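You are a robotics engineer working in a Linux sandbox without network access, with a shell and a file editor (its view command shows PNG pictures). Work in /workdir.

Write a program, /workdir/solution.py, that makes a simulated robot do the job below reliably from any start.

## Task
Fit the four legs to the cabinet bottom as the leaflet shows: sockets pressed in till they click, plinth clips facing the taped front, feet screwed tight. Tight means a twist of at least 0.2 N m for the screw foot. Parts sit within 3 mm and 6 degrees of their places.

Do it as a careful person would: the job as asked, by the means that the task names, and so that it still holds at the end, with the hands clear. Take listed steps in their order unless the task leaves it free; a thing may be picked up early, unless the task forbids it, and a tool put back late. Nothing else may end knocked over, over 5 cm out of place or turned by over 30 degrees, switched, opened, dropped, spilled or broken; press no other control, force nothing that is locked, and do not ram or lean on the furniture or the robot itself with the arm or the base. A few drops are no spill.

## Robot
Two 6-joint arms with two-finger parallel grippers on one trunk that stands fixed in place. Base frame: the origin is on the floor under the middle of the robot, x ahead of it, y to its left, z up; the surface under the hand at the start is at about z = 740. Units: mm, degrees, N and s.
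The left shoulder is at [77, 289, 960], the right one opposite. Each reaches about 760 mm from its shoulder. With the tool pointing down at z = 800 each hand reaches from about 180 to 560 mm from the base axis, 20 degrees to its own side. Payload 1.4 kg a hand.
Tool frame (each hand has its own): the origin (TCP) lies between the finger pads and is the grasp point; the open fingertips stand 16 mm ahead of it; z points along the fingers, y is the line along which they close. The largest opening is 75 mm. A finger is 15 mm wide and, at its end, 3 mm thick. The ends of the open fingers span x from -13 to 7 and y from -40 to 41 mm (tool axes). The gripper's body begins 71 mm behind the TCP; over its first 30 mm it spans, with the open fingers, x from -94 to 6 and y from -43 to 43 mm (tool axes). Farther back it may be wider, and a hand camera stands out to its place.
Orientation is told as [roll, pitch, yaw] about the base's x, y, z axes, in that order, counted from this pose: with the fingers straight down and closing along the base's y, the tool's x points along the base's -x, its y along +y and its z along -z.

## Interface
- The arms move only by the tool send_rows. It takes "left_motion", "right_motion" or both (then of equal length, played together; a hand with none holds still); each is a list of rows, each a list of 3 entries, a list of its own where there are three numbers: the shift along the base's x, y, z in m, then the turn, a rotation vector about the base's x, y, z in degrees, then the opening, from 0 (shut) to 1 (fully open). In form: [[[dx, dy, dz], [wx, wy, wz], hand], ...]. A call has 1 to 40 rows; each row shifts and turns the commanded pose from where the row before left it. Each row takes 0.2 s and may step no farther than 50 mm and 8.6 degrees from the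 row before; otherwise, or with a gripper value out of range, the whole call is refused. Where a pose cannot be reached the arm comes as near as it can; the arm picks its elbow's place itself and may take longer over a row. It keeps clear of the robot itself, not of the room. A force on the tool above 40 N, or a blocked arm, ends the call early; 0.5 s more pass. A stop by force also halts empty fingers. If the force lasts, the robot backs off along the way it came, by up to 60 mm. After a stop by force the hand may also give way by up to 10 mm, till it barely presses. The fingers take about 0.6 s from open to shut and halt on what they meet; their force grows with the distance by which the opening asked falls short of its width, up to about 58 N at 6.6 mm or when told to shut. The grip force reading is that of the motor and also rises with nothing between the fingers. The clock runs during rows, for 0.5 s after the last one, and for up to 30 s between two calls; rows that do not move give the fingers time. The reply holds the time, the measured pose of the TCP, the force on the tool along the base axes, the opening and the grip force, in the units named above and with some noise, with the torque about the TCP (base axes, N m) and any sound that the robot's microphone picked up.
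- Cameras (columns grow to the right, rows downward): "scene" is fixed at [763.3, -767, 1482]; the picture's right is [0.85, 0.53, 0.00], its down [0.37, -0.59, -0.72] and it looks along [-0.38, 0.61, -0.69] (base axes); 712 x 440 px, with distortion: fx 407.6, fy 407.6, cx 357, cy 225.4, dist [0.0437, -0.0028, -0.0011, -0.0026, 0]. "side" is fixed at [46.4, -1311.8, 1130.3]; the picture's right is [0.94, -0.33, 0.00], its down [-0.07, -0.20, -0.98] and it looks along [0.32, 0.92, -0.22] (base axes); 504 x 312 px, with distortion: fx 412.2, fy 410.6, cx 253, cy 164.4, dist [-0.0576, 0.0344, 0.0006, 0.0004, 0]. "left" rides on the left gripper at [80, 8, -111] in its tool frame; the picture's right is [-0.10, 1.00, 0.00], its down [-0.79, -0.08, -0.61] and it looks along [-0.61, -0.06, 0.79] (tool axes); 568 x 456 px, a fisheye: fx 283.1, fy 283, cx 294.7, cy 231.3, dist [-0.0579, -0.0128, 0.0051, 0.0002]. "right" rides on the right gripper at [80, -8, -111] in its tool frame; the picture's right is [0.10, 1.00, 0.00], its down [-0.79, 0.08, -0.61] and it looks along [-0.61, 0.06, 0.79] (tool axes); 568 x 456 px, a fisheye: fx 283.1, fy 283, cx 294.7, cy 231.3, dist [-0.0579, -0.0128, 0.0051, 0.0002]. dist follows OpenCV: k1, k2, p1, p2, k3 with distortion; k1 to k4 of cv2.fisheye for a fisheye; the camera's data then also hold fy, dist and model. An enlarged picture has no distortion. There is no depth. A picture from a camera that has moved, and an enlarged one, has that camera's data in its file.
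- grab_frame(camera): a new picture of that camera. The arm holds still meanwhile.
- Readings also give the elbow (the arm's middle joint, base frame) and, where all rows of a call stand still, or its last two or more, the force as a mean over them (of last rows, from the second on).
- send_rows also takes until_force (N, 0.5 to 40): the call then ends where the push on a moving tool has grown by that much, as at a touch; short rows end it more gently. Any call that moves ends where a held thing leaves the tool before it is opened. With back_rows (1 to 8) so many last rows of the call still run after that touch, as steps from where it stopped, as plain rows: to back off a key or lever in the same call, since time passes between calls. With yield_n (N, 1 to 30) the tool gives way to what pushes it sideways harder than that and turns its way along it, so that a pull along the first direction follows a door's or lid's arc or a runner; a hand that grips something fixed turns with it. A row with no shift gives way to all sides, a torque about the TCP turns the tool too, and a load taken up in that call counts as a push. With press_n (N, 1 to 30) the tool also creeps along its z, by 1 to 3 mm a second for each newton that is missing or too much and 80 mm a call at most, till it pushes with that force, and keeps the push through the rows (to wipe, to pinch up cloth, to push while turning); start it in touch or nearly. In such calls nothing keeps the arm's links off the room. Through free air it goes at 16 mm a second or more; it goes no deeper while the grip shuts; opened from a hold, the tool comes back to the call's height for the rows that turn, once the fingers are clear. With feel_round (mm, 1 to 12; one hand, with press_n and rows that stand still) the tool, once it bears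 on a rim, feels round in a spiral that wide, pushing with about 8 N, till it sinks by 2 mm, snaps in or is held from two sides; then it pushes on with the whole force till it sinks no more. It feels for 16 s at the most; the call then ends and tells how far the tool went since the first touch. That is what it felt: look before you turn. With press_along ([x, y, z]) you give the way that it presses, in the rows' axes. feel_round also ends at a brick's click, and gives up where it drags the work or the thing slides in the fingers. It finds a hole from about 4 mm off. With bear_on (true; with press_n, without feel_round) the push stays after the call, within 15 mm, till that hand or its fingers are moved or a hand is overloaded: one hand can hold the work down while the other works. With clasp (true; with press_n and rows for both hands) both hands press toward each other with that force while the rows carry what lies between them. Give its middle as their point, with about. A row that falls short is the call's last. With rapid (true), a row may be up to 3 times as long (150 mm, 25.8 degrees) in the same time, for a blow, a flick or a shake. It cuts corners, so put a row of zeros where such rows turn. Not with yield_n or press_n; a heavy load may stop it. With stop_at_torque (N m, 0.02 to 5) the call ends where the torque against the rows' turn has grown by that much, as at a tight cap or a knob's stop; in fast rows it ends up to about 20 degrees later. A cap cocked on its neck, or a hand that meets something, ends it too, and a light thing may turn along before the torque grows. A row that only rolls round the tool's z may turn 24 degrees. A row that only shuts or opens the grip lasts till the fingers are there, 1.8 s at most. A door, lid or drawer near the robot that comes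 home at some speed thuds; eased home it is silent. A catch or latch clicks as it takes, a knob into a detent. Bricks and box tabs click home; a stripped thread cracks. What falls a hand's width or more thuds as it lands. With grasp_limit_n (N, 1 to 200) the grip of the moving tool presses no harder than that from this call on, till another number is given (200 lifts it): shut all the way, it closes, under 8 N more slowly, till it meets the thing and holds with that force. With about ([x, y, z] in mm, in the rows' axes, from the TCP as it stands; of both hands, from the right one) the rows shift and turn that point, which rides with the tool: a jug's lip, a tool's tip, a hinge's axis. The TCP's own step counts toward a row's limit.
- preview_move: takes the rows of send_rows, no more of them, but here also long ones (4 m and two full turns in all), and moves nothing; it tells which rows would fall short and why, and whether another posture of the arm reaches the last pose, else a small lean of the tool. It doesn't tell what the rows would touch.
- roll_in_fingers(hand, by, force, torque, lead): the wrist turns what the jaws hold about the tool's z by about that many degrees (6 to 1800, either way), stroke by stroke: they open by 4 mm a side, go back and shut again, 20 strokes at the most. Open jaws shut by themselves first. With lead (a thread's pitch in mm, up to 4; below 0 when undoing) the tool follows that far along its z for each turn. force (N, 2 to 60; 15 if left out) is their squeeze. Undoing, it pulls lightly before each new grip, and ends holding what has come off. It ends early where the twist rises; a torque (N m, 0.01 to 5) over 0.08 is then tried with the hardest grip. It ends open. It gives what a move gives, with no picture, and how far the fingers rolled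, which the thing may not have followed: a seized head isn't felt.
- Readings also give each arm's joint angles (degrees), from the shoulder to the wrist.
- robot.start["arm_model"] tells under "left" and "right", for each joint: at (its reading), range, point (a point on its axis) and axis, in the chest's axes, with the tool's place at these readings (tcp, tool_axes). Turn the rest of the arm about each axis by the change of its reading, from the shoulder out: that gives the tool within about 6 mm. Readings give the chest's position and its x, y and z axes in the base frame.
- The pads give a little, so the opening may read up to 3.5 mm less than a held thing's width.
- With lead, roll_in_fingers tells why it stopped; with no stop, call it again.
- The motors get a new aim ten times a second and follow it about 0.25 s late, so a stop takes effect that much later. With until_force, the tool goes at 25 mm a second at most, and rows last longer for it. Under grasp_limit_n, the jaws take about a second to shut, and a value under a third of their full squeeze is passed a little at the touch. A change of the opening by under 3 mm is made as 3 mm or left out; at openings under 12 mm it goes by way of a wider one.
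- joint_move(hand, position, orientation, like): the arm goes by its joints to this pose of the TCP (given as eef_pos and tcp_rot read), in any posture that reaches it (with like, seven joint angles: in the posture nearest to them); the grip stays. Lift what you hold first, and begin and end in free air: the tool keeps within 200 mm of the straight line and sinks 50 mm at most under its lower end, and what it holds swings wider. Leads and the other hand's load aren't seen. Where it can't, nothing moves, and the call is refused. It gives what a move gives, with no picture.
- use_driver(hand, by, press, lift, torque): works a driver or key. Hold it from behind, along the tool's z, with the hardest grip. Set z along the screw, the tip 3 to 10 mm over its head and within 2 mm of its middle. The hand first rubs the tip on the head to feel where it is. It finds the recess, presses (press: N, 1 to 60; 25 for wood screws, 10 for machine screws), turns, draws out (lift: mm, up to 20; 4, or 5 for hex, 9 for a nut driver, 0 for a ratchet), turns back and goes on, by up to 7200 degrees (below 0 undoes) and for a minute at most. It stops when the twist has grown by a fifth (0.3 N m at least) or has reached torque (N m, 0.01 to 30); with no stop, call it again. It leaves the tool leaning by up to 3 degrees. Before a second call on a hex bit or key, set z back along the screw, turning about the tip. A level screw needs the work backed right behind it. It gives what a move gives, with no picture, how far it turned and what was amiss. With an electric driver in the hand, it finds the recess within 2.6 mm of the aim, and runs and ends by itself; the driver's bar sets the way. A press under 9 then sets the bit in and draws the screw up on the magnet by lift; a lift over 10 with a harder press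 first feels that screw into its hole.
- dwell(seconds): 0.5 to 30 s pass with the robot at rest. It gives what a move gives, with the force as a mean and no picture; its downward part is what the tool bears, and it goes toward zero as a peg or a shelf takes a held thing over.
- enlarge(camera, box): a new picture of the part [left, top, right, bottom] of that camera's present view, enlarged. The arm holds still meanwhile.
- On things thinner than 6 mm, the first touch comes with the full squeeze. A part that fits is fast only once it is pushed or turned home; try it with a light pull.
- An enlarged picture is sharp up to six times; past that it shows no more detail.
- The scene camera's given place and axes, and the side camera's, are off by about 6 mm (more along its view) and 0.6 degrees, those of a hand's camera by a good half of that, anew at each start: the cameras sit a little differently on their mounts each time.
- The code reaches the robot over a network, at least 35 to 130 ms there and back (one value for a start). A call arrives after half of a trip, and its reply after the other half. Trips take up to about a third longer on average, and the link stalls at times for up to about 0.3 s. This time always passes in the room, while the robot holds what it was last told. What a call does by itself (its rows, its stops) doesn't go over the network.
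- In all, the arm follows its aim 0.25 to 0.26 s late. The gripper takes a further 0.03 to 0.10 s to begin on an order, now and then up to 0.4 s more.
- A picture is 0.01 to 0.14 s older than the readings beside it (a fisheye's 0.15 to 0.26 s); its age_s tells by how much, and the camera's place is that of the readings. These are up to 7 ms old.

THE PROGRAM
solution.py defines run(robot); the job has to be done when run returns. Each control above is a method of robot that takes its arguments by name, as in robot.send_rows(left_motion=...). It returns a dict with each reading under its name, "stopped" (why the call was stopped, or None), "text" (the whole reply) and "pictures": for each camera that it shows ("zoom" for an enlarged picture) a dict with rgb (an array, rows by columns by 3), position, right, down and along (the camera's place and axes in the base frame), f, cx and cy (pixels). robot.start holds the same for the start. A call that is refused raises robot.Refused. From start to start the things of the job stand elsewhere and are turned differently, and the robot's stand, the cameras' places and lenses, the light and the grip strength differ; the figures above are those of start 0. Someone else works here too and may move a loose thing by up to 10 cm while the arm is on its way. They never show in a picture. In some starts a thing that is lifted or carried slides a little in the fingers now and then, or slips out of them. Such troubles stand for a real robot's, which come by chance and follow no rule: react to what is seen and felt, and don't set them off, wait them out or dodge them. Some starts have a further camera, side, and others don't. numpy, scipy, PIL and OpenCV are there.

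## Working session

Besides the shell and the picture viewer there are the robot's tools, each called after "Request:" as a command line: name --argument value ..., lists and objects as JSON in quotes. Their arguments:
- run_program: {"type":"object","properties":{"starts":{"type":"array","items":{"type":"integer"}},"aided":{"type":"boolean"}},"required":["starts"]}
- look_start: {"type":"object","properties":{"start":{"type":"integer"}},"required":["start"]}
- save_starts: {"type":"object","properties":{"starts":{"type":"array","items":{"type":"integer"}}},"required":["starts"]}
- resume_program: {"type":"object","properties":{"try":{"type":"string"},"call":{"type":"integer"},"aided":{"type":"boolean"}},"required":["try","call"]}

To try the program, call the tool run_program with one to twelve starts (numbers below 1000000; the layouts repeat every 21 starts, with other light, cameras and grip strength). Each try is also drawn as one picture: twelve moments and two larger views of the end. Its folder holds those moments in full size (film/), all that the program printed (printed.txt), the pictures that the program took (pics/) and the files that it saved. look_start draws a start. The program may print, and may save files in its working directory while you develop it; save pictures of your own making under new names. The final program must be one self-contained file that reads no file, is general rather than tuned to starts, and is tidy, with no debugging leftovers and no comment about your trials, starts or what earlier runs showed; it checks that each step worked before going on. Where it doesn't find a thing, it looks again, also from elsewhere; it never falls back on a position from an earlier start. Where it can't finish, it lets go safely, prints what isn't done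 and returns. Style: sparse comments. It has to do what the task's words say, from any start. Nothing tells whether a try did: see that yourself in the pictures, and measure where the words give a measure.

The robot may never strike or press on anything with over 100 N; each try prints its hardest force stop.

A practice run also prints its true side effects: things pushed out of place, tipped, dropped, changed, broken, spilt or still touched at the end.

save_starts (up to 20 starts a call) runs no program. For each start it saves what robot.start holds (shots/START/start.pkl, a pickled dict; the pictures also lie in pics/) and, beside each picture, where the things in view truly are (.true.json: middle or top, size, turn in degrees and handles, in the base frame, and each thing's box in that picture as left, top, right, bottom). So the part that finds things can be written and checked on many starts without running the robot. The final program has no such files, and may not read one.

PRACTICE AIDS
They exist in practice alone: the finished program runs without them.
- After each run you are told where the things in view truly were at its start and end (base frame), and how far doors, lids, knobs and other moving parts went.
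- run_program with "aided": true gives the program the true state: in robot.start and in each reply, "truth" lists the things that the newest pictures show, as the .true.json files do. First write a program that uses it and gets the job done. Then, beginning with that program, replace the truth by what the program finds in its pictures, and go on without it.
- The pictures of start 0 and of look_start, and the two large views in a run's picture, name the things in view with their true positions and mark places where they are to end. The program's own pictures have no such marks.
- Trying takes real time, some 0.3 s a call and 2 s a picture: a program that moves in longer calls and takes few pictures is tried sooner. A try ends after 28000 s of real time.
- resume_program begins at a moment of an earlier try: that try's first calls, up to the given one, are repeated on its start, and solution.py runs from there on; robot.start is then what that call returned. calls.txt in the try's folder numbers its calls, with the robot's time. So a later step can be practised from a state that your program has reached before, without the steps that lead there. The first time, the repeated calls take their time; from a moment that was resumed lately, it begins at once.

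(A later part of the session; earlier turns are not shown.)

Request:
run_program --starts '[0,1,4,5,7,8,11,13,14,17,18,19]'

```text
start 0: the program ran to its end; ended at 148 s after 72 calls; force stops 0; side effects: none; picture: runs/006_start0/film.png
truly, at the start (base frame, mm): bottom panel middle [453.0, 1.0, 749.0], turned 175.0 degrees; leg tube middle [432.0, -347.0, 797.0], turned -41.0 degrees; leg tube middle [278.0, -217.0, 788.0], turned -80.0 degrees; leg tube middle [639.0, -334.0, 756.0], turned -91.0 degrees; leg tube middle [651.0, -264.0, 756.0], turned 79.0 degrees; plinth clip middle [359.0, 352.0, 759.0], turned -81.0 degrees; plinth clip middle [373.0, 258.0, 759.0], turned -81.0 degrees; leg socket middle [549.0, 382.0, 770.0], turned -81.0 degrees; leg socket middle [564.0, 288.0, 770.0], turned -81.0 degrees; leg socket middle [452.0, 367.0, 770.0], turned -81.0 degrees; leg socket middle [461.0, 257.0, 770.0], turned 50.0 degrees; screw foot middle [306.0, -317.0, 771.0], turned 141.0 degrees; screw foot middle [391.0, -449.0, 764.0], turned -176.0 degrees; screw foot middle [504.0, -322.0, 771.0], turned 105.0 degrees; screw foot middle [526.0, -501.0, 762.0], turned -140.0 degrees; socket board middle [469.0, 309.0, 750.0], turned -81.0 degrees
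truly, at the end (base frame, mm): bottom panel middle [453.0, 1.0, 749.0], turned 175.0 degrees; leg tube middle [432.0, -347.0, 797.0], turned -41.0 degrees; leg tube middle [278.0, -217.0, 788.0], turned -80.0 degrees; leg tube middle [639.0, -334.0, 756.0], turned -91.0 degrees; leg tube middle [651.0, -264.0, 756.0], turned 79.0 degrees; plinth clip middle [359.0, 352.0, 759.0], turned -81.0 degrees; plinth clip middle [373.0, 258.0, 759.0], turned -81.0 degrees; leg socket middle [549.0, 382.0, 770.0], turned -81.0 degrees; leg socket middle [564.0, 288.0, 770.0], turned -81.0 degrees; leg socket middle [452.0, 367.0, 770.0], turned -81.0 degrees; leg socket middle [461.0, 257.0, 770.0], turned 50.0 degrees; screw foot middle [306.0, -317.0, 771.0], turned 141.0 degrees; screw foot middle [391.0, -449.0, 764.0], turned -176.0 degrees; screw foot middle [504.0, -322.0, 771.0], turned 105.0 degrees; screw foot middle [526.0, -501.0, 762.0], turned -140.0 degrees; leg board middle [435.0, -310.0, 749.0], turned -90.0 degrees

start 1: the program ran to its end; ended at 151 s after 72 calls; force stops 0; side effects: none; picture: runs/006_start1/film.png
truly, at the start (base frame, mm): bottom panel middle [462.0, -30.0, 749.0], turned -94.0 degrees; leg tube middle [276.0, -282.0, 788.0], turned 48.0 degrees; leg tube middle [281.0, -219.0, 788.0], turned 178.0 degrees; leg tube middle [546.0, -361.0, 797.0], turned -121.0 degrees; leg tube middle [626.0, -314.0, 788.0], turned 137.0 degrees; plinth clip middle [360.0, 391.0, 759.0], turned -106.0 degrees; plinth clip middle [334.0, 299.0, 759.0], turned -106.0 degrees; leg socket middle [546.0, 339.0, 770.0], turned -106.0 degrees; leg socket middle [539.0, 243.0, 770.0], turned 64.0 degrees; leg socket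 middle [447.0, 356.0, 770.0], turned -24.0 degrees; leg socket middle [426.0, 274.0, 770.0], turned -106.0 degrees; screw foot middle [365.0, -306.0, 771.0], turned -178.0 degrees; screw foot middle [501.0, -517.0, 762.0], turned 82.0 degrees; screw foot middle [468.0, -325.0, 771.0], turned -90.0 degrees; screw foot middle [392.0, -468.0, 764.0], turned 166.0 degrees; socket board middle [443.0, 305.0, 750.0], turned -106.0 degrees
truly, at the end (base frame, mm): bottom panel middle [462.0, -30.0, 749.0], turned -94.0 degrees; leg tube middle [276.0, -282.0, 788.0], turned 48.0 degrees; leg tube middle [281.0, -219.0, 788.0], turned 178.0 degrees; leg tube middle [546.0, -361.0, 797.0], turned -121.0 degrees; leg tube middle [626.0, -314.0, 788.0], turned 137.0 degrees; plinth clip middle [360.0, 391.0, 759.0], turned -106.0 degrees; plinth clip middle [334.0, 299.0, 759.0], turned -106.0 degrees; leg socket middle [546.0, 339.0, 770.0], turned -106.0 degrees; leg socket middle [539.0, 243.0, 770.0], turned 64.0 degrees; leg socket middle [447.0, 356.0, 770.0], turned -24.0 degrees; leg socket middle [426.0, 274.0, 770.0], turned -106.0 degrees; screw foot middle [365.0, -306.0, 771.0], turned -178.0 degrees; screw foot middle [501.0, -517.0, 762.0], turned 82.0 degrees; screw foot middle [468.0, -325.0, 771.0], turned -90.0 degrees; screw foot middle [392.0, -468.0, 764.0], turned 166.0 degrees; leg board middle [435.0, -310.0, 749.0], turned -90.0 degrees

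start 4: the program ran to its end; ended at 146 s after 72 calls; force stops 0; side effects: none; picture: runs/006_start4/film.png
truly, at the start (base frame, mm): bottom panel middle [455.0, -19.0, 749.0], turned -81.0 degrees; leg tube middle [340.0, -254.0, 797.0], turned -90.0 degrees; leg tube middle [404.0, -254.0, 797.0], turned -90.0 degrees; leg tube middle [468.0, -255.0, 797.0], turned -90.0 degrees; leg tube middle [554.0, -305.0, 797.0], turned -134.0 degrees; plinth clip middle [362.0, 332.0, 759.0], turned -76.0 degrees; plinth clip middle [385.0, 240.0, 759.0], turned -76.0 degrees; leg socket middle [586.0, 377.0, 767.0], turned 10.0 degrees; leg socket middle [572.0, 286.0, 770.0], turned -76.0 degrees; leg socket middle [481.0, 354.0, 770.0], turned 82.0 degrees; leg socket middle [477.0, 263.0, 770.0], turned -76.0 degrees; screw foot middle [313.0, -358.0, 771.0], turned 81.0 degrees; screw foot middle [402.0, -400.0, 771.0], turned -90.0 degrees; screw foot middle [468.0, -335.0, 771.0], turned -90.0 degrees; screw foot middle [476.0, -469.0, 764.0], turned 165.0 degrees; leg board middle [435.0, -319.0, 749.0], turned -90.0 degrees
truly, at the end (base frame, mm): bottom panel middle [455.0, -19.0, 749.0], turned -81.0 degrees; leg tube middle [340.0, -254.0, 797.0], turned -90.0 degrees; leg tube middle [404.0, -254.0, 797.0], turned -90.0 degrees; leg tube middle [468.0, -255.0, 797.0], turned -90.0 degrees; leg tube middle [554.0, -305.0, 797.0], turned -134.0 degrees; plinth clip middle [362.0, 332.0, 759.0], turned -76.0 degrees; plinth clip middle [385.0, 240.0, 759.0], turned -76.0 degrees; leg socket middle [586.0, 377.0, 767.0], turned 10.0 degrees; leg socket middle [572.0, 286.0, 770.0], turned -76.0 degrees; leg socket middle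 [481.0, 354.0, 770.0], turned 82.0 degrees; leg socket middle [477.0, 263.0, 770.0], turned -76.0 degrees; screw foot middle [313.0, -358.0, 771.0], turned 81.0 degrees; screw foot middle [402.0, -400.0, 771.0], turned -90.0 degrees; screw foot middle [468.0, -335.0, 771.0], turned -90.0 degrees; screw foot middle [476.0, -469.0, 764.0], turned 165.0 degrees; leg board middle [435.0, -319.0, 749.0], turned -90.0 degrees

start 5: the program ran to its end; ended at 150 s after 72 calls; force stops 0; side effects: none; picture: runs/006_start5/film.png
truly, at the start (base frame, mm): bottom panel middle [495.0, 54.0, 749.0], turned -74.0 degrees; leg tube middle [389.0, -195.0, 797.0], turned -90.0 degrees; leg tube middle [330.0, -220.0, 788.0], turned 85.0 degrees; leg tube middle [437.0, -265.0, 797.0], turned -70.0 degrees; leg tube middle [679.0, -199.0, 788.0], turned -135.0 degrees; plinth clip middle [385.0, 415.0, 759.0], turned -83.0 degrees; plinth clip middle [397.0, 321.0, 759.0], turned -83.0 degrees; leg socket middle [576.0, 439.0, 770.0], turned -83.0 degrees; leg socket middle [588.0, 345.0, 770.0], turned -83.0 degrees; leg socket middle [479.0, 427.0, 770.0], turned -83.0 degrees; leg socket middle [491.0, 333.0, 770.0], turned -83.0 degrees; screw foot middle [362.0, -300.0, 771.0], turned 140.0 degrees; screw foot middle [462.0, -449.0, 762.0], turned 92.0 degrees; screw foot middle [518.0, -275.0, 771.0], turned -90.0 degrees; screw foot middle [524.0, -403.0, 764.0], turned -24.0 degrees; socket board middle [494.0, 368.0, 750.0], turned -83.0 degrees
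truly, at the end (base frame, mm): bottom panel middle [495.0, 54.0, 749.0], turned -74.0 degrees; leg tube middle [389.0, -195.0, 797.0], turned -90.0 degrees; leg tube middle [330.0, -220.0, 788.0], turned 85.0 degrees; leg tube middle [437.0, -265.0, 797.0], turned -70.0 degrees; leg tube middle [679.0, -199.0, 788.0], turned -135.0 degrees; plinth clip middle [385.0, 415.0, 759.0], turned -83.0 degrees; plinth clip middle [397.0, 321.0, 759.0], turned -83.0 degrees; leg socket middle [576.0, 439.0, 770.0], turned -83.0 degrees; leg socket middle [588.0, 345.0, 770.0], turned -83.0 degrees; leg socket middle [479.0, 427.0, 770.0], turned -83.0 degrees; leg socket middle [491.0, 333.0, 770.0], turned -83.0 degrees; screw foot middle [362.0, -300.0, 771.0], turned 140.0 degrees; screw foot middle [462.0, -449.0, 762.0], turned 92.0 degrees; screw foot middle [518.0, -275.0, 771.0], turned -90.0 degrees; screw foot middle [524.0, -403.0, 764.0], turned -24.0 degrees; socket board middle [494.0, 368.0, 750.0], turned -83.0 degrees

start 7: the program ran to its end; ended at 154 s after 72 calls; force stops 0; side effects: none; picture: runs/006_start7/film.png
truly, at the start (base frame, mm): bottom panel middle [539.0, 3.0, 749.0], turned -87.0 degrees; leg tube middle [389.0, -245.0, 797.0], turned -90.0 degrees; leg tube middle [453.0, -321.0, 797.0], turned -165.0 degrees; leg tube middle [327.0, -241.0, 788.0], turned -107.0 degrees; leg tube middle [701.0, -247.0, 756.0], turned 89.0 degrees; plinth clip middle [426.0, 360.0, 759.0], turned -85.0 degrees; plinth clip middle [434.0, 266.0, 759.0], turned -85.0 degrees; leg socket middle [618.0, 378.0, 770.0], turned -85.0 degrees; leg socket middle [626.0, 283.0, 770.0], turned -85.0 degrees; leg socket middle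 [505.0, 382.0, 770.0], turned 136.0 degrees; leg socket middle [529.0, 274.0, 770.0], turned -85.0 degrees; screw foot middle [351.0, -389.0, 771.0], turned -49.0 degrees; screw foot middle [489.0, -405.0, 771.0], turned -179.0 degrees; screw foot middle [518.0, -325.0, 771.0], turned -90.0 degrees; screw foot middle [518.0, -518.0, 762.0], turned -169.0 degrees; leg board middle [485.0, -310.0, 749.0], turned -90.0 degrees
truly, at the end (base frame, mm): bottom panel middle [539.0, 3.0, 749.0], turned -87.0 degrees; leg tube middle [389.0, -245.0, 797.0], turned -90.0 degrees; leg tube middle [453.0, -321.0, 797.0], turned -165.0 degrees; leg tube middle [327.0, -241.0, 788.0], turned -107.0 degrees; leg tube middle [701.0, -247.0, 756.0], turned 89.0 degrees; plinth clip middle [426.0, 360.0, 759.0], turned -85.0 degrees; plinth clip middle [434.0, 266.0, 759.0], turned -85.0 degrees; leg socket middle [618.0, 378.0, 770.0], turned -85.0 degrees; leg socket middle [626.0, 283.0, 770.0], turned -85.0 degrees; leg socket middle [505.0, 382.0, 770.0], turned 136.0 degrees; leg socket middle [529.0, 274.0, 770.0], turned -85.0 degrees; screw foot middle [351.0, -389.0, 771.0], turned -49.0 degrees; screw foot middle [489.0, -405.0, 771.0], turned -179.0 degrees; screw foot middle [518.0, -325.0, 771.0], turned -90.0 degrees; screw foot middle [518.0, -518.0, 762.0], turned -169.0 degrees; leg board middle [485.0, -310.0, 749.0], turned -90.0 degrees

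start 8: the program ran to its end; ended at 149 s after 72 calls; force stops 0; side effects: none; picture: runs/006_start8/film.png
truly, at the start (base frame, mm): bottom panel middle [490.0, 49.0, 749.0], turned 8.0 degrees; leg tube middle [389.0, -195.0, 797.0], turned -90.0 degrees; leg tube middle [453.0, -195.0, 797.0], turned -90.0 degrees; leg tube middle [642.0, -273.0, 788.0], turned -174.0 degrees; leg tube middle [581.0, -195.0, 797.0], turned -90.0 degrees; plinth clip middle [377.0, 412.0, 759.0], turned -82.0 degrees; plinth clip middle [390.0, 318.0, 759.0], turned -82.0 degrees; leg socket middle [568.0, 438.0, 770.0], turned -82.0 degrees; leg socket middle [581.0, 344.0, 770.0], turned -82.0 degrees; leg socket middle [471.0, 425.0, 770.0], turned -82.0 degrees; leg socket middle [484.0, 330.0, 770.0], turned -82.0 degrees; screw foot middle [361.0, -311.0, 771.0], turned -157.0 degrees; screw foot middle [472.0, -405.0, 764.0], turned -153.0 degrees; screw foot middle [518.0, -275.0, 771.0], turned -90.0 degrees; screw foot middle [593.0, -355.0, 771.0], turned 21.0 degrees; leg board middle [485.0, -260.0, 749.0], turned -90.0 degrees
truly, at the end (base frame, mm): bottom panel middle [490.0, 49.0, 749.0], turned 8.0 degrees; leg tube middle [389.0, -195.0, 797.0], turned -90.0 degrees; leg tube middle [453.0, -195.0, 797.0], turned -90.0 degrees; leg tube middle [642.0, -273.0, 788.0], turned -174.0 degrees; leg tube middle [581.0, -195.0, 797.0], turned -90.0 degrees; plinth clip middle [377.0, 412.0, 759.0], turned -82.0 degrees; plinth clip middle [390.0, 318.0, 759.0], turned -82.0 degrees; leg socket middle [568.0, 438.0, 770.0], turned -82.0 degrees; leg socket middle [581.0, 344.0, 770.0], turned -82.0 degrees; leg socket middle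 [471.0, 425.0, 770.0], turned -82.0 degrees; leg socket middle [484.0, 330.0, 770.0], turned -82.0 degrees; screw foot middle [361.0, -311.0, 771.0], turned -157.0 degrees; screw foot middle [472.0, -405.0, 764.0], turned -153.0 degrees; screw foot middle [518.0, -275.0, 771.0], turned -90.0 degrees; screw foot middle [593.0, -355.0, 771.0], turned 21.0 degrees; socket board middle [487.0, 366.0, 750.0], turned -82.0 degrees

start 11: the program ran to its end; ended at 150 s after 72 calls; force stops 0; side effects: none; picture: runs/006_start11/film.png
truly, at the start (base frame, mm): bottom panel middle [502.0, 75.0, 749.0], turned -93.0 degrees; leg tube middle [389.0, -195.0, 797.0], turned -90.0 degrees; leg tube middle [459.0, -236.0, 797.0], turned 93.0 degrees; leg tube middle [548.0, -252.0, 797.0], turned 76.0 degrees; leg tube middle [665.0, -139.0, 788.0], turned -31.0 degrees; plinth clip middle [375.0, 410.0, 759.0], turned -89.0 degrees; plinth clip middle [360.0, 311.0, 759.0], turned 64.0 degrees; leg socket middle [568.0, 414.0, 770.0], turned -89.0 degrees; leg socket middle [569.0, 319.0, 770.0], turned -89.0 degrees; leg socket middle [470.0, 412.0, 770.0], turned -89.0 degrees; leg socket middle [454.0, 307.0, 770.0], turned 25.0 degrees; screw foot middle [394.0, -320.0, 771.0], turned -24.0 degrees; screw foot middle [488.0, -470.0, 762.0], turned -96.0 degrees; screw foot middle [479.0, -313.0, 771.0], turned 95.0 degrees; screw foot middle [588.0, -410.0, 764.0], turned -24.0 degrees; leg board middle [485.0, -260.0, 749.0], turned -90.0 degrees
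truly, at the end (base frame, mm): bottom panel middle [502.0, 75.0, 749.0], turned -93.0 degrees; leg tube middle [389.0, -195.0, 797.0], turned -90.0 degrees; leg tube middle [459.0, -236.0, 797.0], turned 93.0 degrees; leg tube middle [548.0, -252.0, 797.0], turned 76.0 degrees; leg tube middle [665.0, -139.0, 788.0], turned -31.0 degrees; plinth clip middle [375.0, 410.0, 759.0], turned -89.0 degrees; plinth clip middle [360.0, 311.0, 759.0], turned 64.0 degrees; leg socket middle [568.0, 414.0, 770.0], turned -89.0 degrees; leg socket middle [569.0, 319.0, 770.0], turned -89.0 degrees; leg socket middle [470.0, 412.0, 770.0], turned -89.0 degrees; leg socket middle [454.0, 307.0, 770.0], turned 25.0 degrees; screw foot middle [394.0, -320.0, 771.0], turned -24.0 degrees; screw foot middle [488.0, -470.0, 762.0], turned -96.0 degrees; screw foot middle [479.0, -313.0, 771.0], turned 95.0 degrees; screw foot middle [588.0, -410.0, 764.0], turned -24.0 degrees; socket board middle [479.0, 352.0, 750.0], turned -89.0 degrees

start 13: the program ran to its end; ended at 143 s after 72 calls; force stops 0; side effects: none; picture: runs/006_start13/film.png
truly, at the start (base frame, mm): bottom panel middle [535.0, 52.0, 749.0], turned -104.0 degrees; leg tube middle [389.0, -195.0, 797.0], turned -90.0 degrees; leg tube middle [535.0, -311.0, 797.0], turned -97.0 degrees; leg tube middle [484.0, -252.0, 797.0], turned 9.0 degrees; leg tube middle [678.0, -206.0, 788.0], turned -136.0 degrees; plinth clip middle [387.0, 405.0, 759.0], turned -85.0 degrees; plinth clip middle [395.0, 310.0, 759.0], turned -85.0 degrees; leg socket middle [579.0, 423.0, 770.0], turned -85.0 degrees; leg socket middle [587.0, 328.0, 770.0], turned -85.0 degrees; leg socket middle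 [481.0, 414.0, 770.0], turned -85.0 degrees; leg socket middle [490.0, 319.0, 770.0], turned -85.0 degrees; screw foot middle [386.0, -275.0, 771.0], turned -90.0 degrees; screw foot middle [452.0, -341.0, 771.0], turned -90.0 degrees; screw foot middle [646.0, -313.0, 764.0], turned -121.0 degrees; screw foot middle [560.0, -468.0, 762.0], turned -88.0 degrees; leg board middle [485.0, -260.0, 749.0], turned -90.0 degrees
truly, at the end (base frame, mm): bottom panel middle [535.0, 52.0, 749.0], turned -104.0 degrees; leg tube middle [389.0, -195.0, 797.0], turned -90.0 degrees; leg tube middle [535.0, -311.0, 797.0], turned -97.0 degrees; leg tube middle [484.0, -252.0, 797.0], turned 9.0 degrees; leg tube middle [678.0, -206.0, 788.0], turned -136.0 degrees; plinth clip middle [387.0, 405.0, 759.0], turned -85.0 degrees; plinth clip middle [395.0, 310.0, 759.0], turned -85.0 degrees; leg socket middle [579.0, 423.0, 770.0], turned -85.0 degrees; leg socket middle [587.0, 328.0, 770.0], turned -85.0 degrees; leg socket middle [481.0, 414.0, 770.0], turned -85.0 degrees; leg socket middle [490.0, 319.0, 770.0], turned -85.0 degrees; screw foot middle [386.0, -275.0, 771.0], turned -90.0 degrees; screw foot middle [452.0, -341.0, 771.0], turned -90.0 degrees; screw foot middle [646.0, -313.0, 764.0], turned -121.0 degrees; screw foot middle [560.0, -468.0, 762.0], turned -88.0 degrees; socket board middle [494.0, 355.0, 750.0], turned -85.0 degrees

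start 14: the program ran to its end; ended at 154 s after 72 calls; force stops 0; side effects: none; picture: runs/006_start14/film.png
truly, at the start (base frame, mm): bottom panel middle [385.0, 47.0, 749.0], turned 92.0 degrees; leg tube middle [289.0, -195.0, 797.0], turned -90.0 degrees; leg tube middle [343.0, -254.0, 797.0], turned 173.0 degrees; leg tube middle [542.0, -321.0, 788.0], turned 55.0 degrees; leg tube middle [498.0, -152.0, 797.0], turned 128.0 degrees; plinth clip middle [287.0, 437.0, 759.0], turned 111.0 degrees; plinth clip middle [290.0, 327.0, 759.0], turned -88.0 degrees; leg socket middle [480.0, 428.0, 770.0], turned -88.0 degrees; leg socket middle [483.0, 333.0, 770.0], turned -88.0 degrees; leg socket middle [393.0, 416.0, 770.0], turned 5.0 degrees; leg socket middle [385.0, 330.0, 770.0], turned -88.0 degrees; screw foot middle [248.0, -261.0, 771.0], turned -107.0 degrees; screw foot middle [382.0, -376.0, 771.0], turned 164.0 degrees; screw foot middle [418.0, -275.0, 771.0], turned -90.0 degrees; screw foot middle [464.0, -374.0, 771.0], turned -79.0 degrees; leg board middle [385.0, -260.0, 749.0], turned -90.0 degrees
truly, at the end (base frame, mm): bottom panel middle [385.0, 47.0, 749.0], turned 92.0 degrees; leg tube middle [289.0, -195.0, 797.0], turned -90.0 degrees; leg tube middle [343.0, -254.0, 797.0], turned 173.0 degrees; leg tube middle [542.0, -321.0, 788.0], turned 55.0 degrees; leg tube middle [498.0, -152.0, 797.0], turned 128.0 degrees; plinth clip middle [287.0, 437.0, 759.0], turned 111.0 degrees; plinth clip middle [290.0, 327.0, 759.0], turned -88.0 degrees; leg socket middle [480.0, 428.0, 770.0], turned -88.0 degrees; leg socket middle [483.0, 333.0, 770.0], turned -88.0 degrees; leg socket middle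 [393.0, 416.0, 770.0], turned 5.0 degrees; leg socket middle [385.0, 330.0, 770.0], turned -88.0 degrees; screw foot middle [248.0, -261.0, 771.0], turned -107.0 degrees; screw foot middle [382.0, -376.0, 771.0], turned 164.0 degrees; screw foot middle [418.0, -275.0, 771.0], turned -90.0 degrees; screw foot middle [464.0, -374.0, 771.0], turned -79.0 degrees; socket board middle [392.0, 366.0, 750.0], turned -88.0 degrees

start 17: the program ran to its end; ended at 150 s after 72 calls; force stops 0; side effects: none; picture: runs/006_start17/film.png
truly, at the start (base frame, mm): bottom panel middle [535.0, 11.0, 749.0], turned -93.0 degrees; leg tube middle [396.0, -249.0, 797.0], turned -6.0 degrees; leg tube middle [503.0, -245.0, 797.0], turned -90.0 degrees; leg tube middle [439.0, -379.0, 797.0], turned 179.0 degrees; leg tube middle [714.0, -170.0, 788.0], turned 52.0 degrees; plinth clip middle [460.0, 379.0, 759.0], turned -97.0 degrees; plinth clip middle [448.0, 285.0, 759.0], turned -97.0 degrees; leg socket middle [702.0, 363.0, 763.0], turned -106.0 degrees; leg socket middle [668.0, 232.0, 767.0], turned -59.0 degrees; leg socket middle [554.0, 367.0, 770.0], turned -97.0 degrees; leg socket middle [542.0, 272.0, 770.0], turned -97.0 degrees; screw foot middle [637.0, -341.0, 771.0], turned 5.0 degrees; screw foot middle [518.0, -451.0, 762.0], turned 130.0 degrees; screw foot middle [550.0, -330.0, 771.0], turned 26.0 degrees; screw foot middle [615.0, -519.0, 762.0], turned -72.0 degrees; leg board middle [535.0, -310.0, 749.0], turned -90.0 degrees
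truly, at the end (base frame, mm): bottom panel middle [535.0, 11.0, 749.0], turned -93.0 degrees; leg tube middle [396.0, -249.0, 797.0], turned -6.0 degrees; leg tube middle [503.0, -245.0, 797.0], turned -90.0 degrees; leg tube middle [439.0, -379.0, 797.0], turned 179.0 degrees; leg tube middle [714.0, -170.0, 788.0], turned 52.0 degrees; plinth clip middle [460.0, 379.0, 759.0], turned -97.0 degrees; plinth clip middle [448.0, 285.0, 759.0], turned -97.0 degrees; leg socket middle [702.0, 363.0, 763.0], turned -106.0 degrees; leg socket middle [668.0, 232.0, 767.0], turned -59.0 degrees; leg socket middle [554.0, 367.0, 770.0], turned -97.0 degrees; leg socket middle [542.0, 272.0, 770.0], turned -97.0 degrees; screw foot middle [637.0, -341.0, 771.0], turned 5.0 degrees; screw foot middle [518.0, -451.0, 762.0], turned 130.0 degrees; screw foot middle [550.0, -330.0, 771.0], turned 26.0 degrees; screw foot middle [615.0, -519.0, 762.0], turned -72.0 degrees; leg board middle [535.0, -310.0, 749.0], turned -90.0 degrees

start 18: the program ran to its end; ended at 151 s after 72 calls; force stops 0; side effects: none; picture: runs/006_start18/film.png
truly, at the start (base frame, mm): bottom panel middle [530.0, -61.0, 749.0], turned -92.0 degrees; leg tube middle [389.0, -295.0, 797.0], turned -90.0 degrees; leg tube middle [453.0, -295.0, 797.0], turned -90.0 degrees; leg tube middle [397.0, -436.0, 797.0], turned 76.0 degrees; leg tube middle [642.0, -356.0, 788.0], turned -93.0 degrees; plinth clip middle [393.0, 323.0, 759.0], turned -90.0 degrees; plinth clip middle [394.0, 228.0, 759.0], turned -90.0 degrees; leg socket middle [602.0, 335.0, 770.0], turned -76.0 degrees; leg socket middle [595.0, 211.0, 770.0], turned -48.0 degrees; leg socket middle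 [488.0, 324.0, 770.0], turned -90.0 degrees; leg socket middle [489.0, 229.0, 770.0], turned -90.0 degrees; screw foot middle [386.0, -375.0, 771.0], turned -90.0 degrees; screw foot middle [489.0, -555.0, 762.0], turned 103.0 degrees; screw foot middle [474.0, -401.0, 771.0], turned 162.0 degrees; screw foot middle [584.0, -441.0, 771.0], turned -90.0 degrees; socket board middle [496.0, 264.0, 750.0], turned -90.0 degrees
truly, at the end (base frame, mm): bottom panel middle [530.0, -61.0, 749.0], turned -92.0 degrees; leg tube middle [389.0, -295.0, 797.0], turned -90.0 degrees; leg tube middle [453.0, -295.0, 797.0], turned -90.0 degrees; leg tube middle [397.0, -436.0, 797.0], turned 76.0 degrees; leg tube middle [642.0, -356.0, 788.0], turned -93.0 degrees; plinth clip middle [393.0, 323.0, 759.0], turned -90.0 degrees; plinth clip middle [394.0, 228.0, 759.0], turned -90.0 degrees; leg socket middle [602.0, 335.0, 770.0], turned -76.0 degrees; leg socket middle [595.0, 211.0, 770.0], turned -48.0 degrees; leg socket middle [488.0, 324.0, 770.0], turned -90.0 degrees; leg socket middle [489.0, 229.0, 770.0], turned -90.0 degrees; screw foot middle [386.0, -375.0, 771.0], turned -90.0 degrees; screw foot middle [489.0, -555.0, 762.0], turned 103.0 degrees; screw foot middle [474.0, -401.0, 771.0], turned 162.0 degrees; screw foot middle [584.0, -441.0, 771.0], turned -90.0 degrees; leg board middle [485.0, -360.0, 749.0], turned -90.0 degrees

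start 19: the program ran to its end; ended at 150 s after 72 calls; force stops 0; side effects: none; picture: runs/006_start19/film.png
truly, at the start (base frame, mm): bottom panel middle [421.0, -10.0, 749.0], turned -178.0 degrees; leg tube middle [227.0, -237.0, 788.0], turned -117.0 degrees; leg tube middle [353.0, -245.0, 797.0], turned -90.0 degrees; leg tube middle [227.0, -293.0, 788.0], turned -177.0 degrees; leg tube middle [582.0, -245.0, 756.0], turned -95.0 degrees; plinth clip middle [308.0, 370.0, 759.0], turned -97.0 degrees; plinth clip middle [297.0, 275.0, 759.0], turned -97.0 degrees; leg socket middle [500.0, 346.0, 770.0], turned -97.0 degrees; leg socket middle [488.0, 252.0, 770.0], turned -97.0 degrees; leg socket middle [402.0, 358.0, 770.0], turned -97.0 degrees; leg socket middle [391.0, 264.0, 770.0], turned -97.0 degrees; screw foot middle [264.0, -383.0, 771.0], turned -37.0 degrees; screw foot middle [352.0, -391.0, 771.0], turned -90.0 degrees; screw foot middle [418.0, -325.0, 771.0], turned -90.0 degrees; screw foot middle [451.0, -456.0, 764.0], turned 178.0 degrees; leg board middle [385.0, -310.0, 749.0], turned -90.0 degrees
truly, at the end (base frame, mm): bottom panel middle [421.0, -10.0, 749.0], turned -178.0 degrees; leg tube middle [227.0, -237.0, 788.0], turned -117.0 degrees; leg tube middle [353.0, -245.0, 797.0], turned -90.0 degrees; leg tube middle [227.0, -293.0, 788.0], turned -177.0 degrees; leg tube middle [582.0, -245.0, 756.0], turned -95.0 degrees; plinth clip middle [308.0, 370.0, 759.0], turned -97.0 degrees; plinth clip middle [297.0, 275.0, 759.0], turned -97.0 degrees; leg socket middle [500.0, 346.0, 770.0], turned -97.0 degrees; leg socket middle [488.0, 252.0, 770.0], turned -97.0 degrees; leg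 socket middle [402.0, 358.0, 770.0], turned -97.0 degrees; leg socket middle [391.0, 264.0, 770.0], turned -97.0 degrees; screw foot middle [264.0, -383.0, 771.0], turned -37.0 degrees; screw foot middle [352.0, -391.0, 771.0], turned -90.0 degrees; screw foot middle [418.0, -325.0, 771.0], turned -90.0 degrees; screw foot middle [451.0, -456.0, 764.0], turned 178.0 degrees; socket board middle [403.0, 298.0, 750.0], turned -97.0 degrees
```

```bash
cd /workdir; ls runs; cat runs/006_start17/dev.txt; for d in runs/006*; do echo $d $(grep -c . $d/dev.txt) $(grep -o '\] 0\.[0-9]* \[' $d/dev.txt | cut -c3-6 | sort | head -3); grep stopped $d/dev.txt; done; df -h . | tail -1
```

```text
002_start0
003_start0
004_start0
004_start10
005_start0
006_start0
006_start1
006_start11
006_start13
006_start14
006_start17
006_start18
006_start19
006_start4
006_start5
006_start7
006_start8
left first 0.9867548615688941 [540.  10. 758.] -91.99999999999999 [0.98 1.   1.05]
[  6.  14. 101.  68.  77.  30.] 0.97 [ 0.28 -1.58  1.88] [-0.66 -0.45  0.22]
[ 53.  18. 108.  21. 104.  10.] 0.98 [-0.47  3.25 -1.74] [-0.19  0.11 -0.16]
[ 35. -10. 141.  -3.  76.  -9.] 0.96 [ 1.54  0.78 -0.49] [0.19 0.05 0.39]
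[  4.  25.  97.  25.  67. -38.] 0.98 [ 0.84 -0.33  0.57] [ 0.1   0.05 -0.12]
[ 37.  19. 100.  59. 108. -83.] 0.96 [ 0.54 -2.23 -0.12] [-0.21  0.21 -0.14]
[ 13.  41.  66.  66.  58. -86.] 0.97 [ 0.51 -0.01  0.15] [ 0.03  0.01 -0.05]
[  -4.    2.  113.   70.   47. -102.] 0.98 [ 0.98 -0.11 -0.04] [-0.01 -0.09 -0.19]
[ 39.  -2. 120.  51. 131.  64.] 0.97 [ 0.02  0.94 -0.43] [-0.06  0.11  0.03]
[ 49.  42.  67.  79. 122.  95.] 0.96 [ 0.57 -0.7  -0.05] [-0.29 -0.05  0.08]
[ 28.  32.  84.  53.  74. 110.] 0.98 [-0.49  0.6  -0.29] [-0.08  0.16 -0.14]
[ 11.  56.  48.  77.  68. 109.] 0.94 [ 0.54 -0.02 -0.14] [-0.03  0.16 -0.04]
right first 0.9583668710115193 [540.  10. 758.] -96.0 [1.   1.   1.04]
[ 43.   5. 104.  44.  90. -11.] 0.93 [-0.45  0.84 -4.41] [-0.53 -0.3   0.03]
[  3.  32.  92.  10.  59. -32.] 0.76 [ 6.11  3.1  -0.31] [0.9  1.15 0.57]
[ 47.  27.  94.  62. 115. -75.] 0.96 [ 2.36 -6.21  4.53] [0.76 0.21 0.16]
[  26.   -3.  124.   51.   92. -100.] 0.66 [-0.2  -0.38  3.48] [ 0.04 -0.16  0.04]
[  4.   8. 108.  63.  44. -88.] 0.69 [ 0.79 -1.8   1.72] [-0.24  0.02  0.04]
[  9.  55.  42.  77.  56. -85.] 0.69 [ 3.44 -0.09 -0.18] [-0.31  0.64  0.05]
[ 17. -31. 146.  13.  72. -17.] 0.73 [-0.65 -0.88 -0.63] [ 0.29 -0.71  0.13]
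[ 47.   8. 119.  19. 128.  40.] 0.98 [-0.72 -2.04  0.5 ] [0.1  0.05 0.26]
[  3.  13. 115.  57.  68.  62.] 0.92 [ 3.38  3.89 -0.14] [-0.86 -0.23 -0.22]
[33. 38. 71. 81. 74. 91.] 0.97 [ 1.78 -1.43 -0.44] [ 0.11 -0.07 -0.05]
[ 58.  28.  84.  74. 138. 106.] 0.99 [-1.09 -0.3  -0.26] [-0.03 -0.   -0.11]
runs/006_start0 24 0.78 0.80 0.83
runs/006_start1 24 0.68 0.69 0.82
runs/006_start11 24 0.71 0.74 0.74
runs/006_start13 24 0.61 0.67 0.76
runs/006_start14 24 0.63 0.63 0.68
runs/006_start17 24 0.66 0.69 0.69
runs/006_start18 24 0.63 0.70 0.70
runs/006_start19 24 0.75 0.79 0.79
runs/006_start4 24 0.68 0.68 0.80
runs/006_start5 24 0.84 0.87 0.90
runs/006_start7 24 0.70 0.73 0.76
runs/006_start8 24 0.87 0.87 0.89
/dev/vda        252G  2.4G   79G   3% /
```

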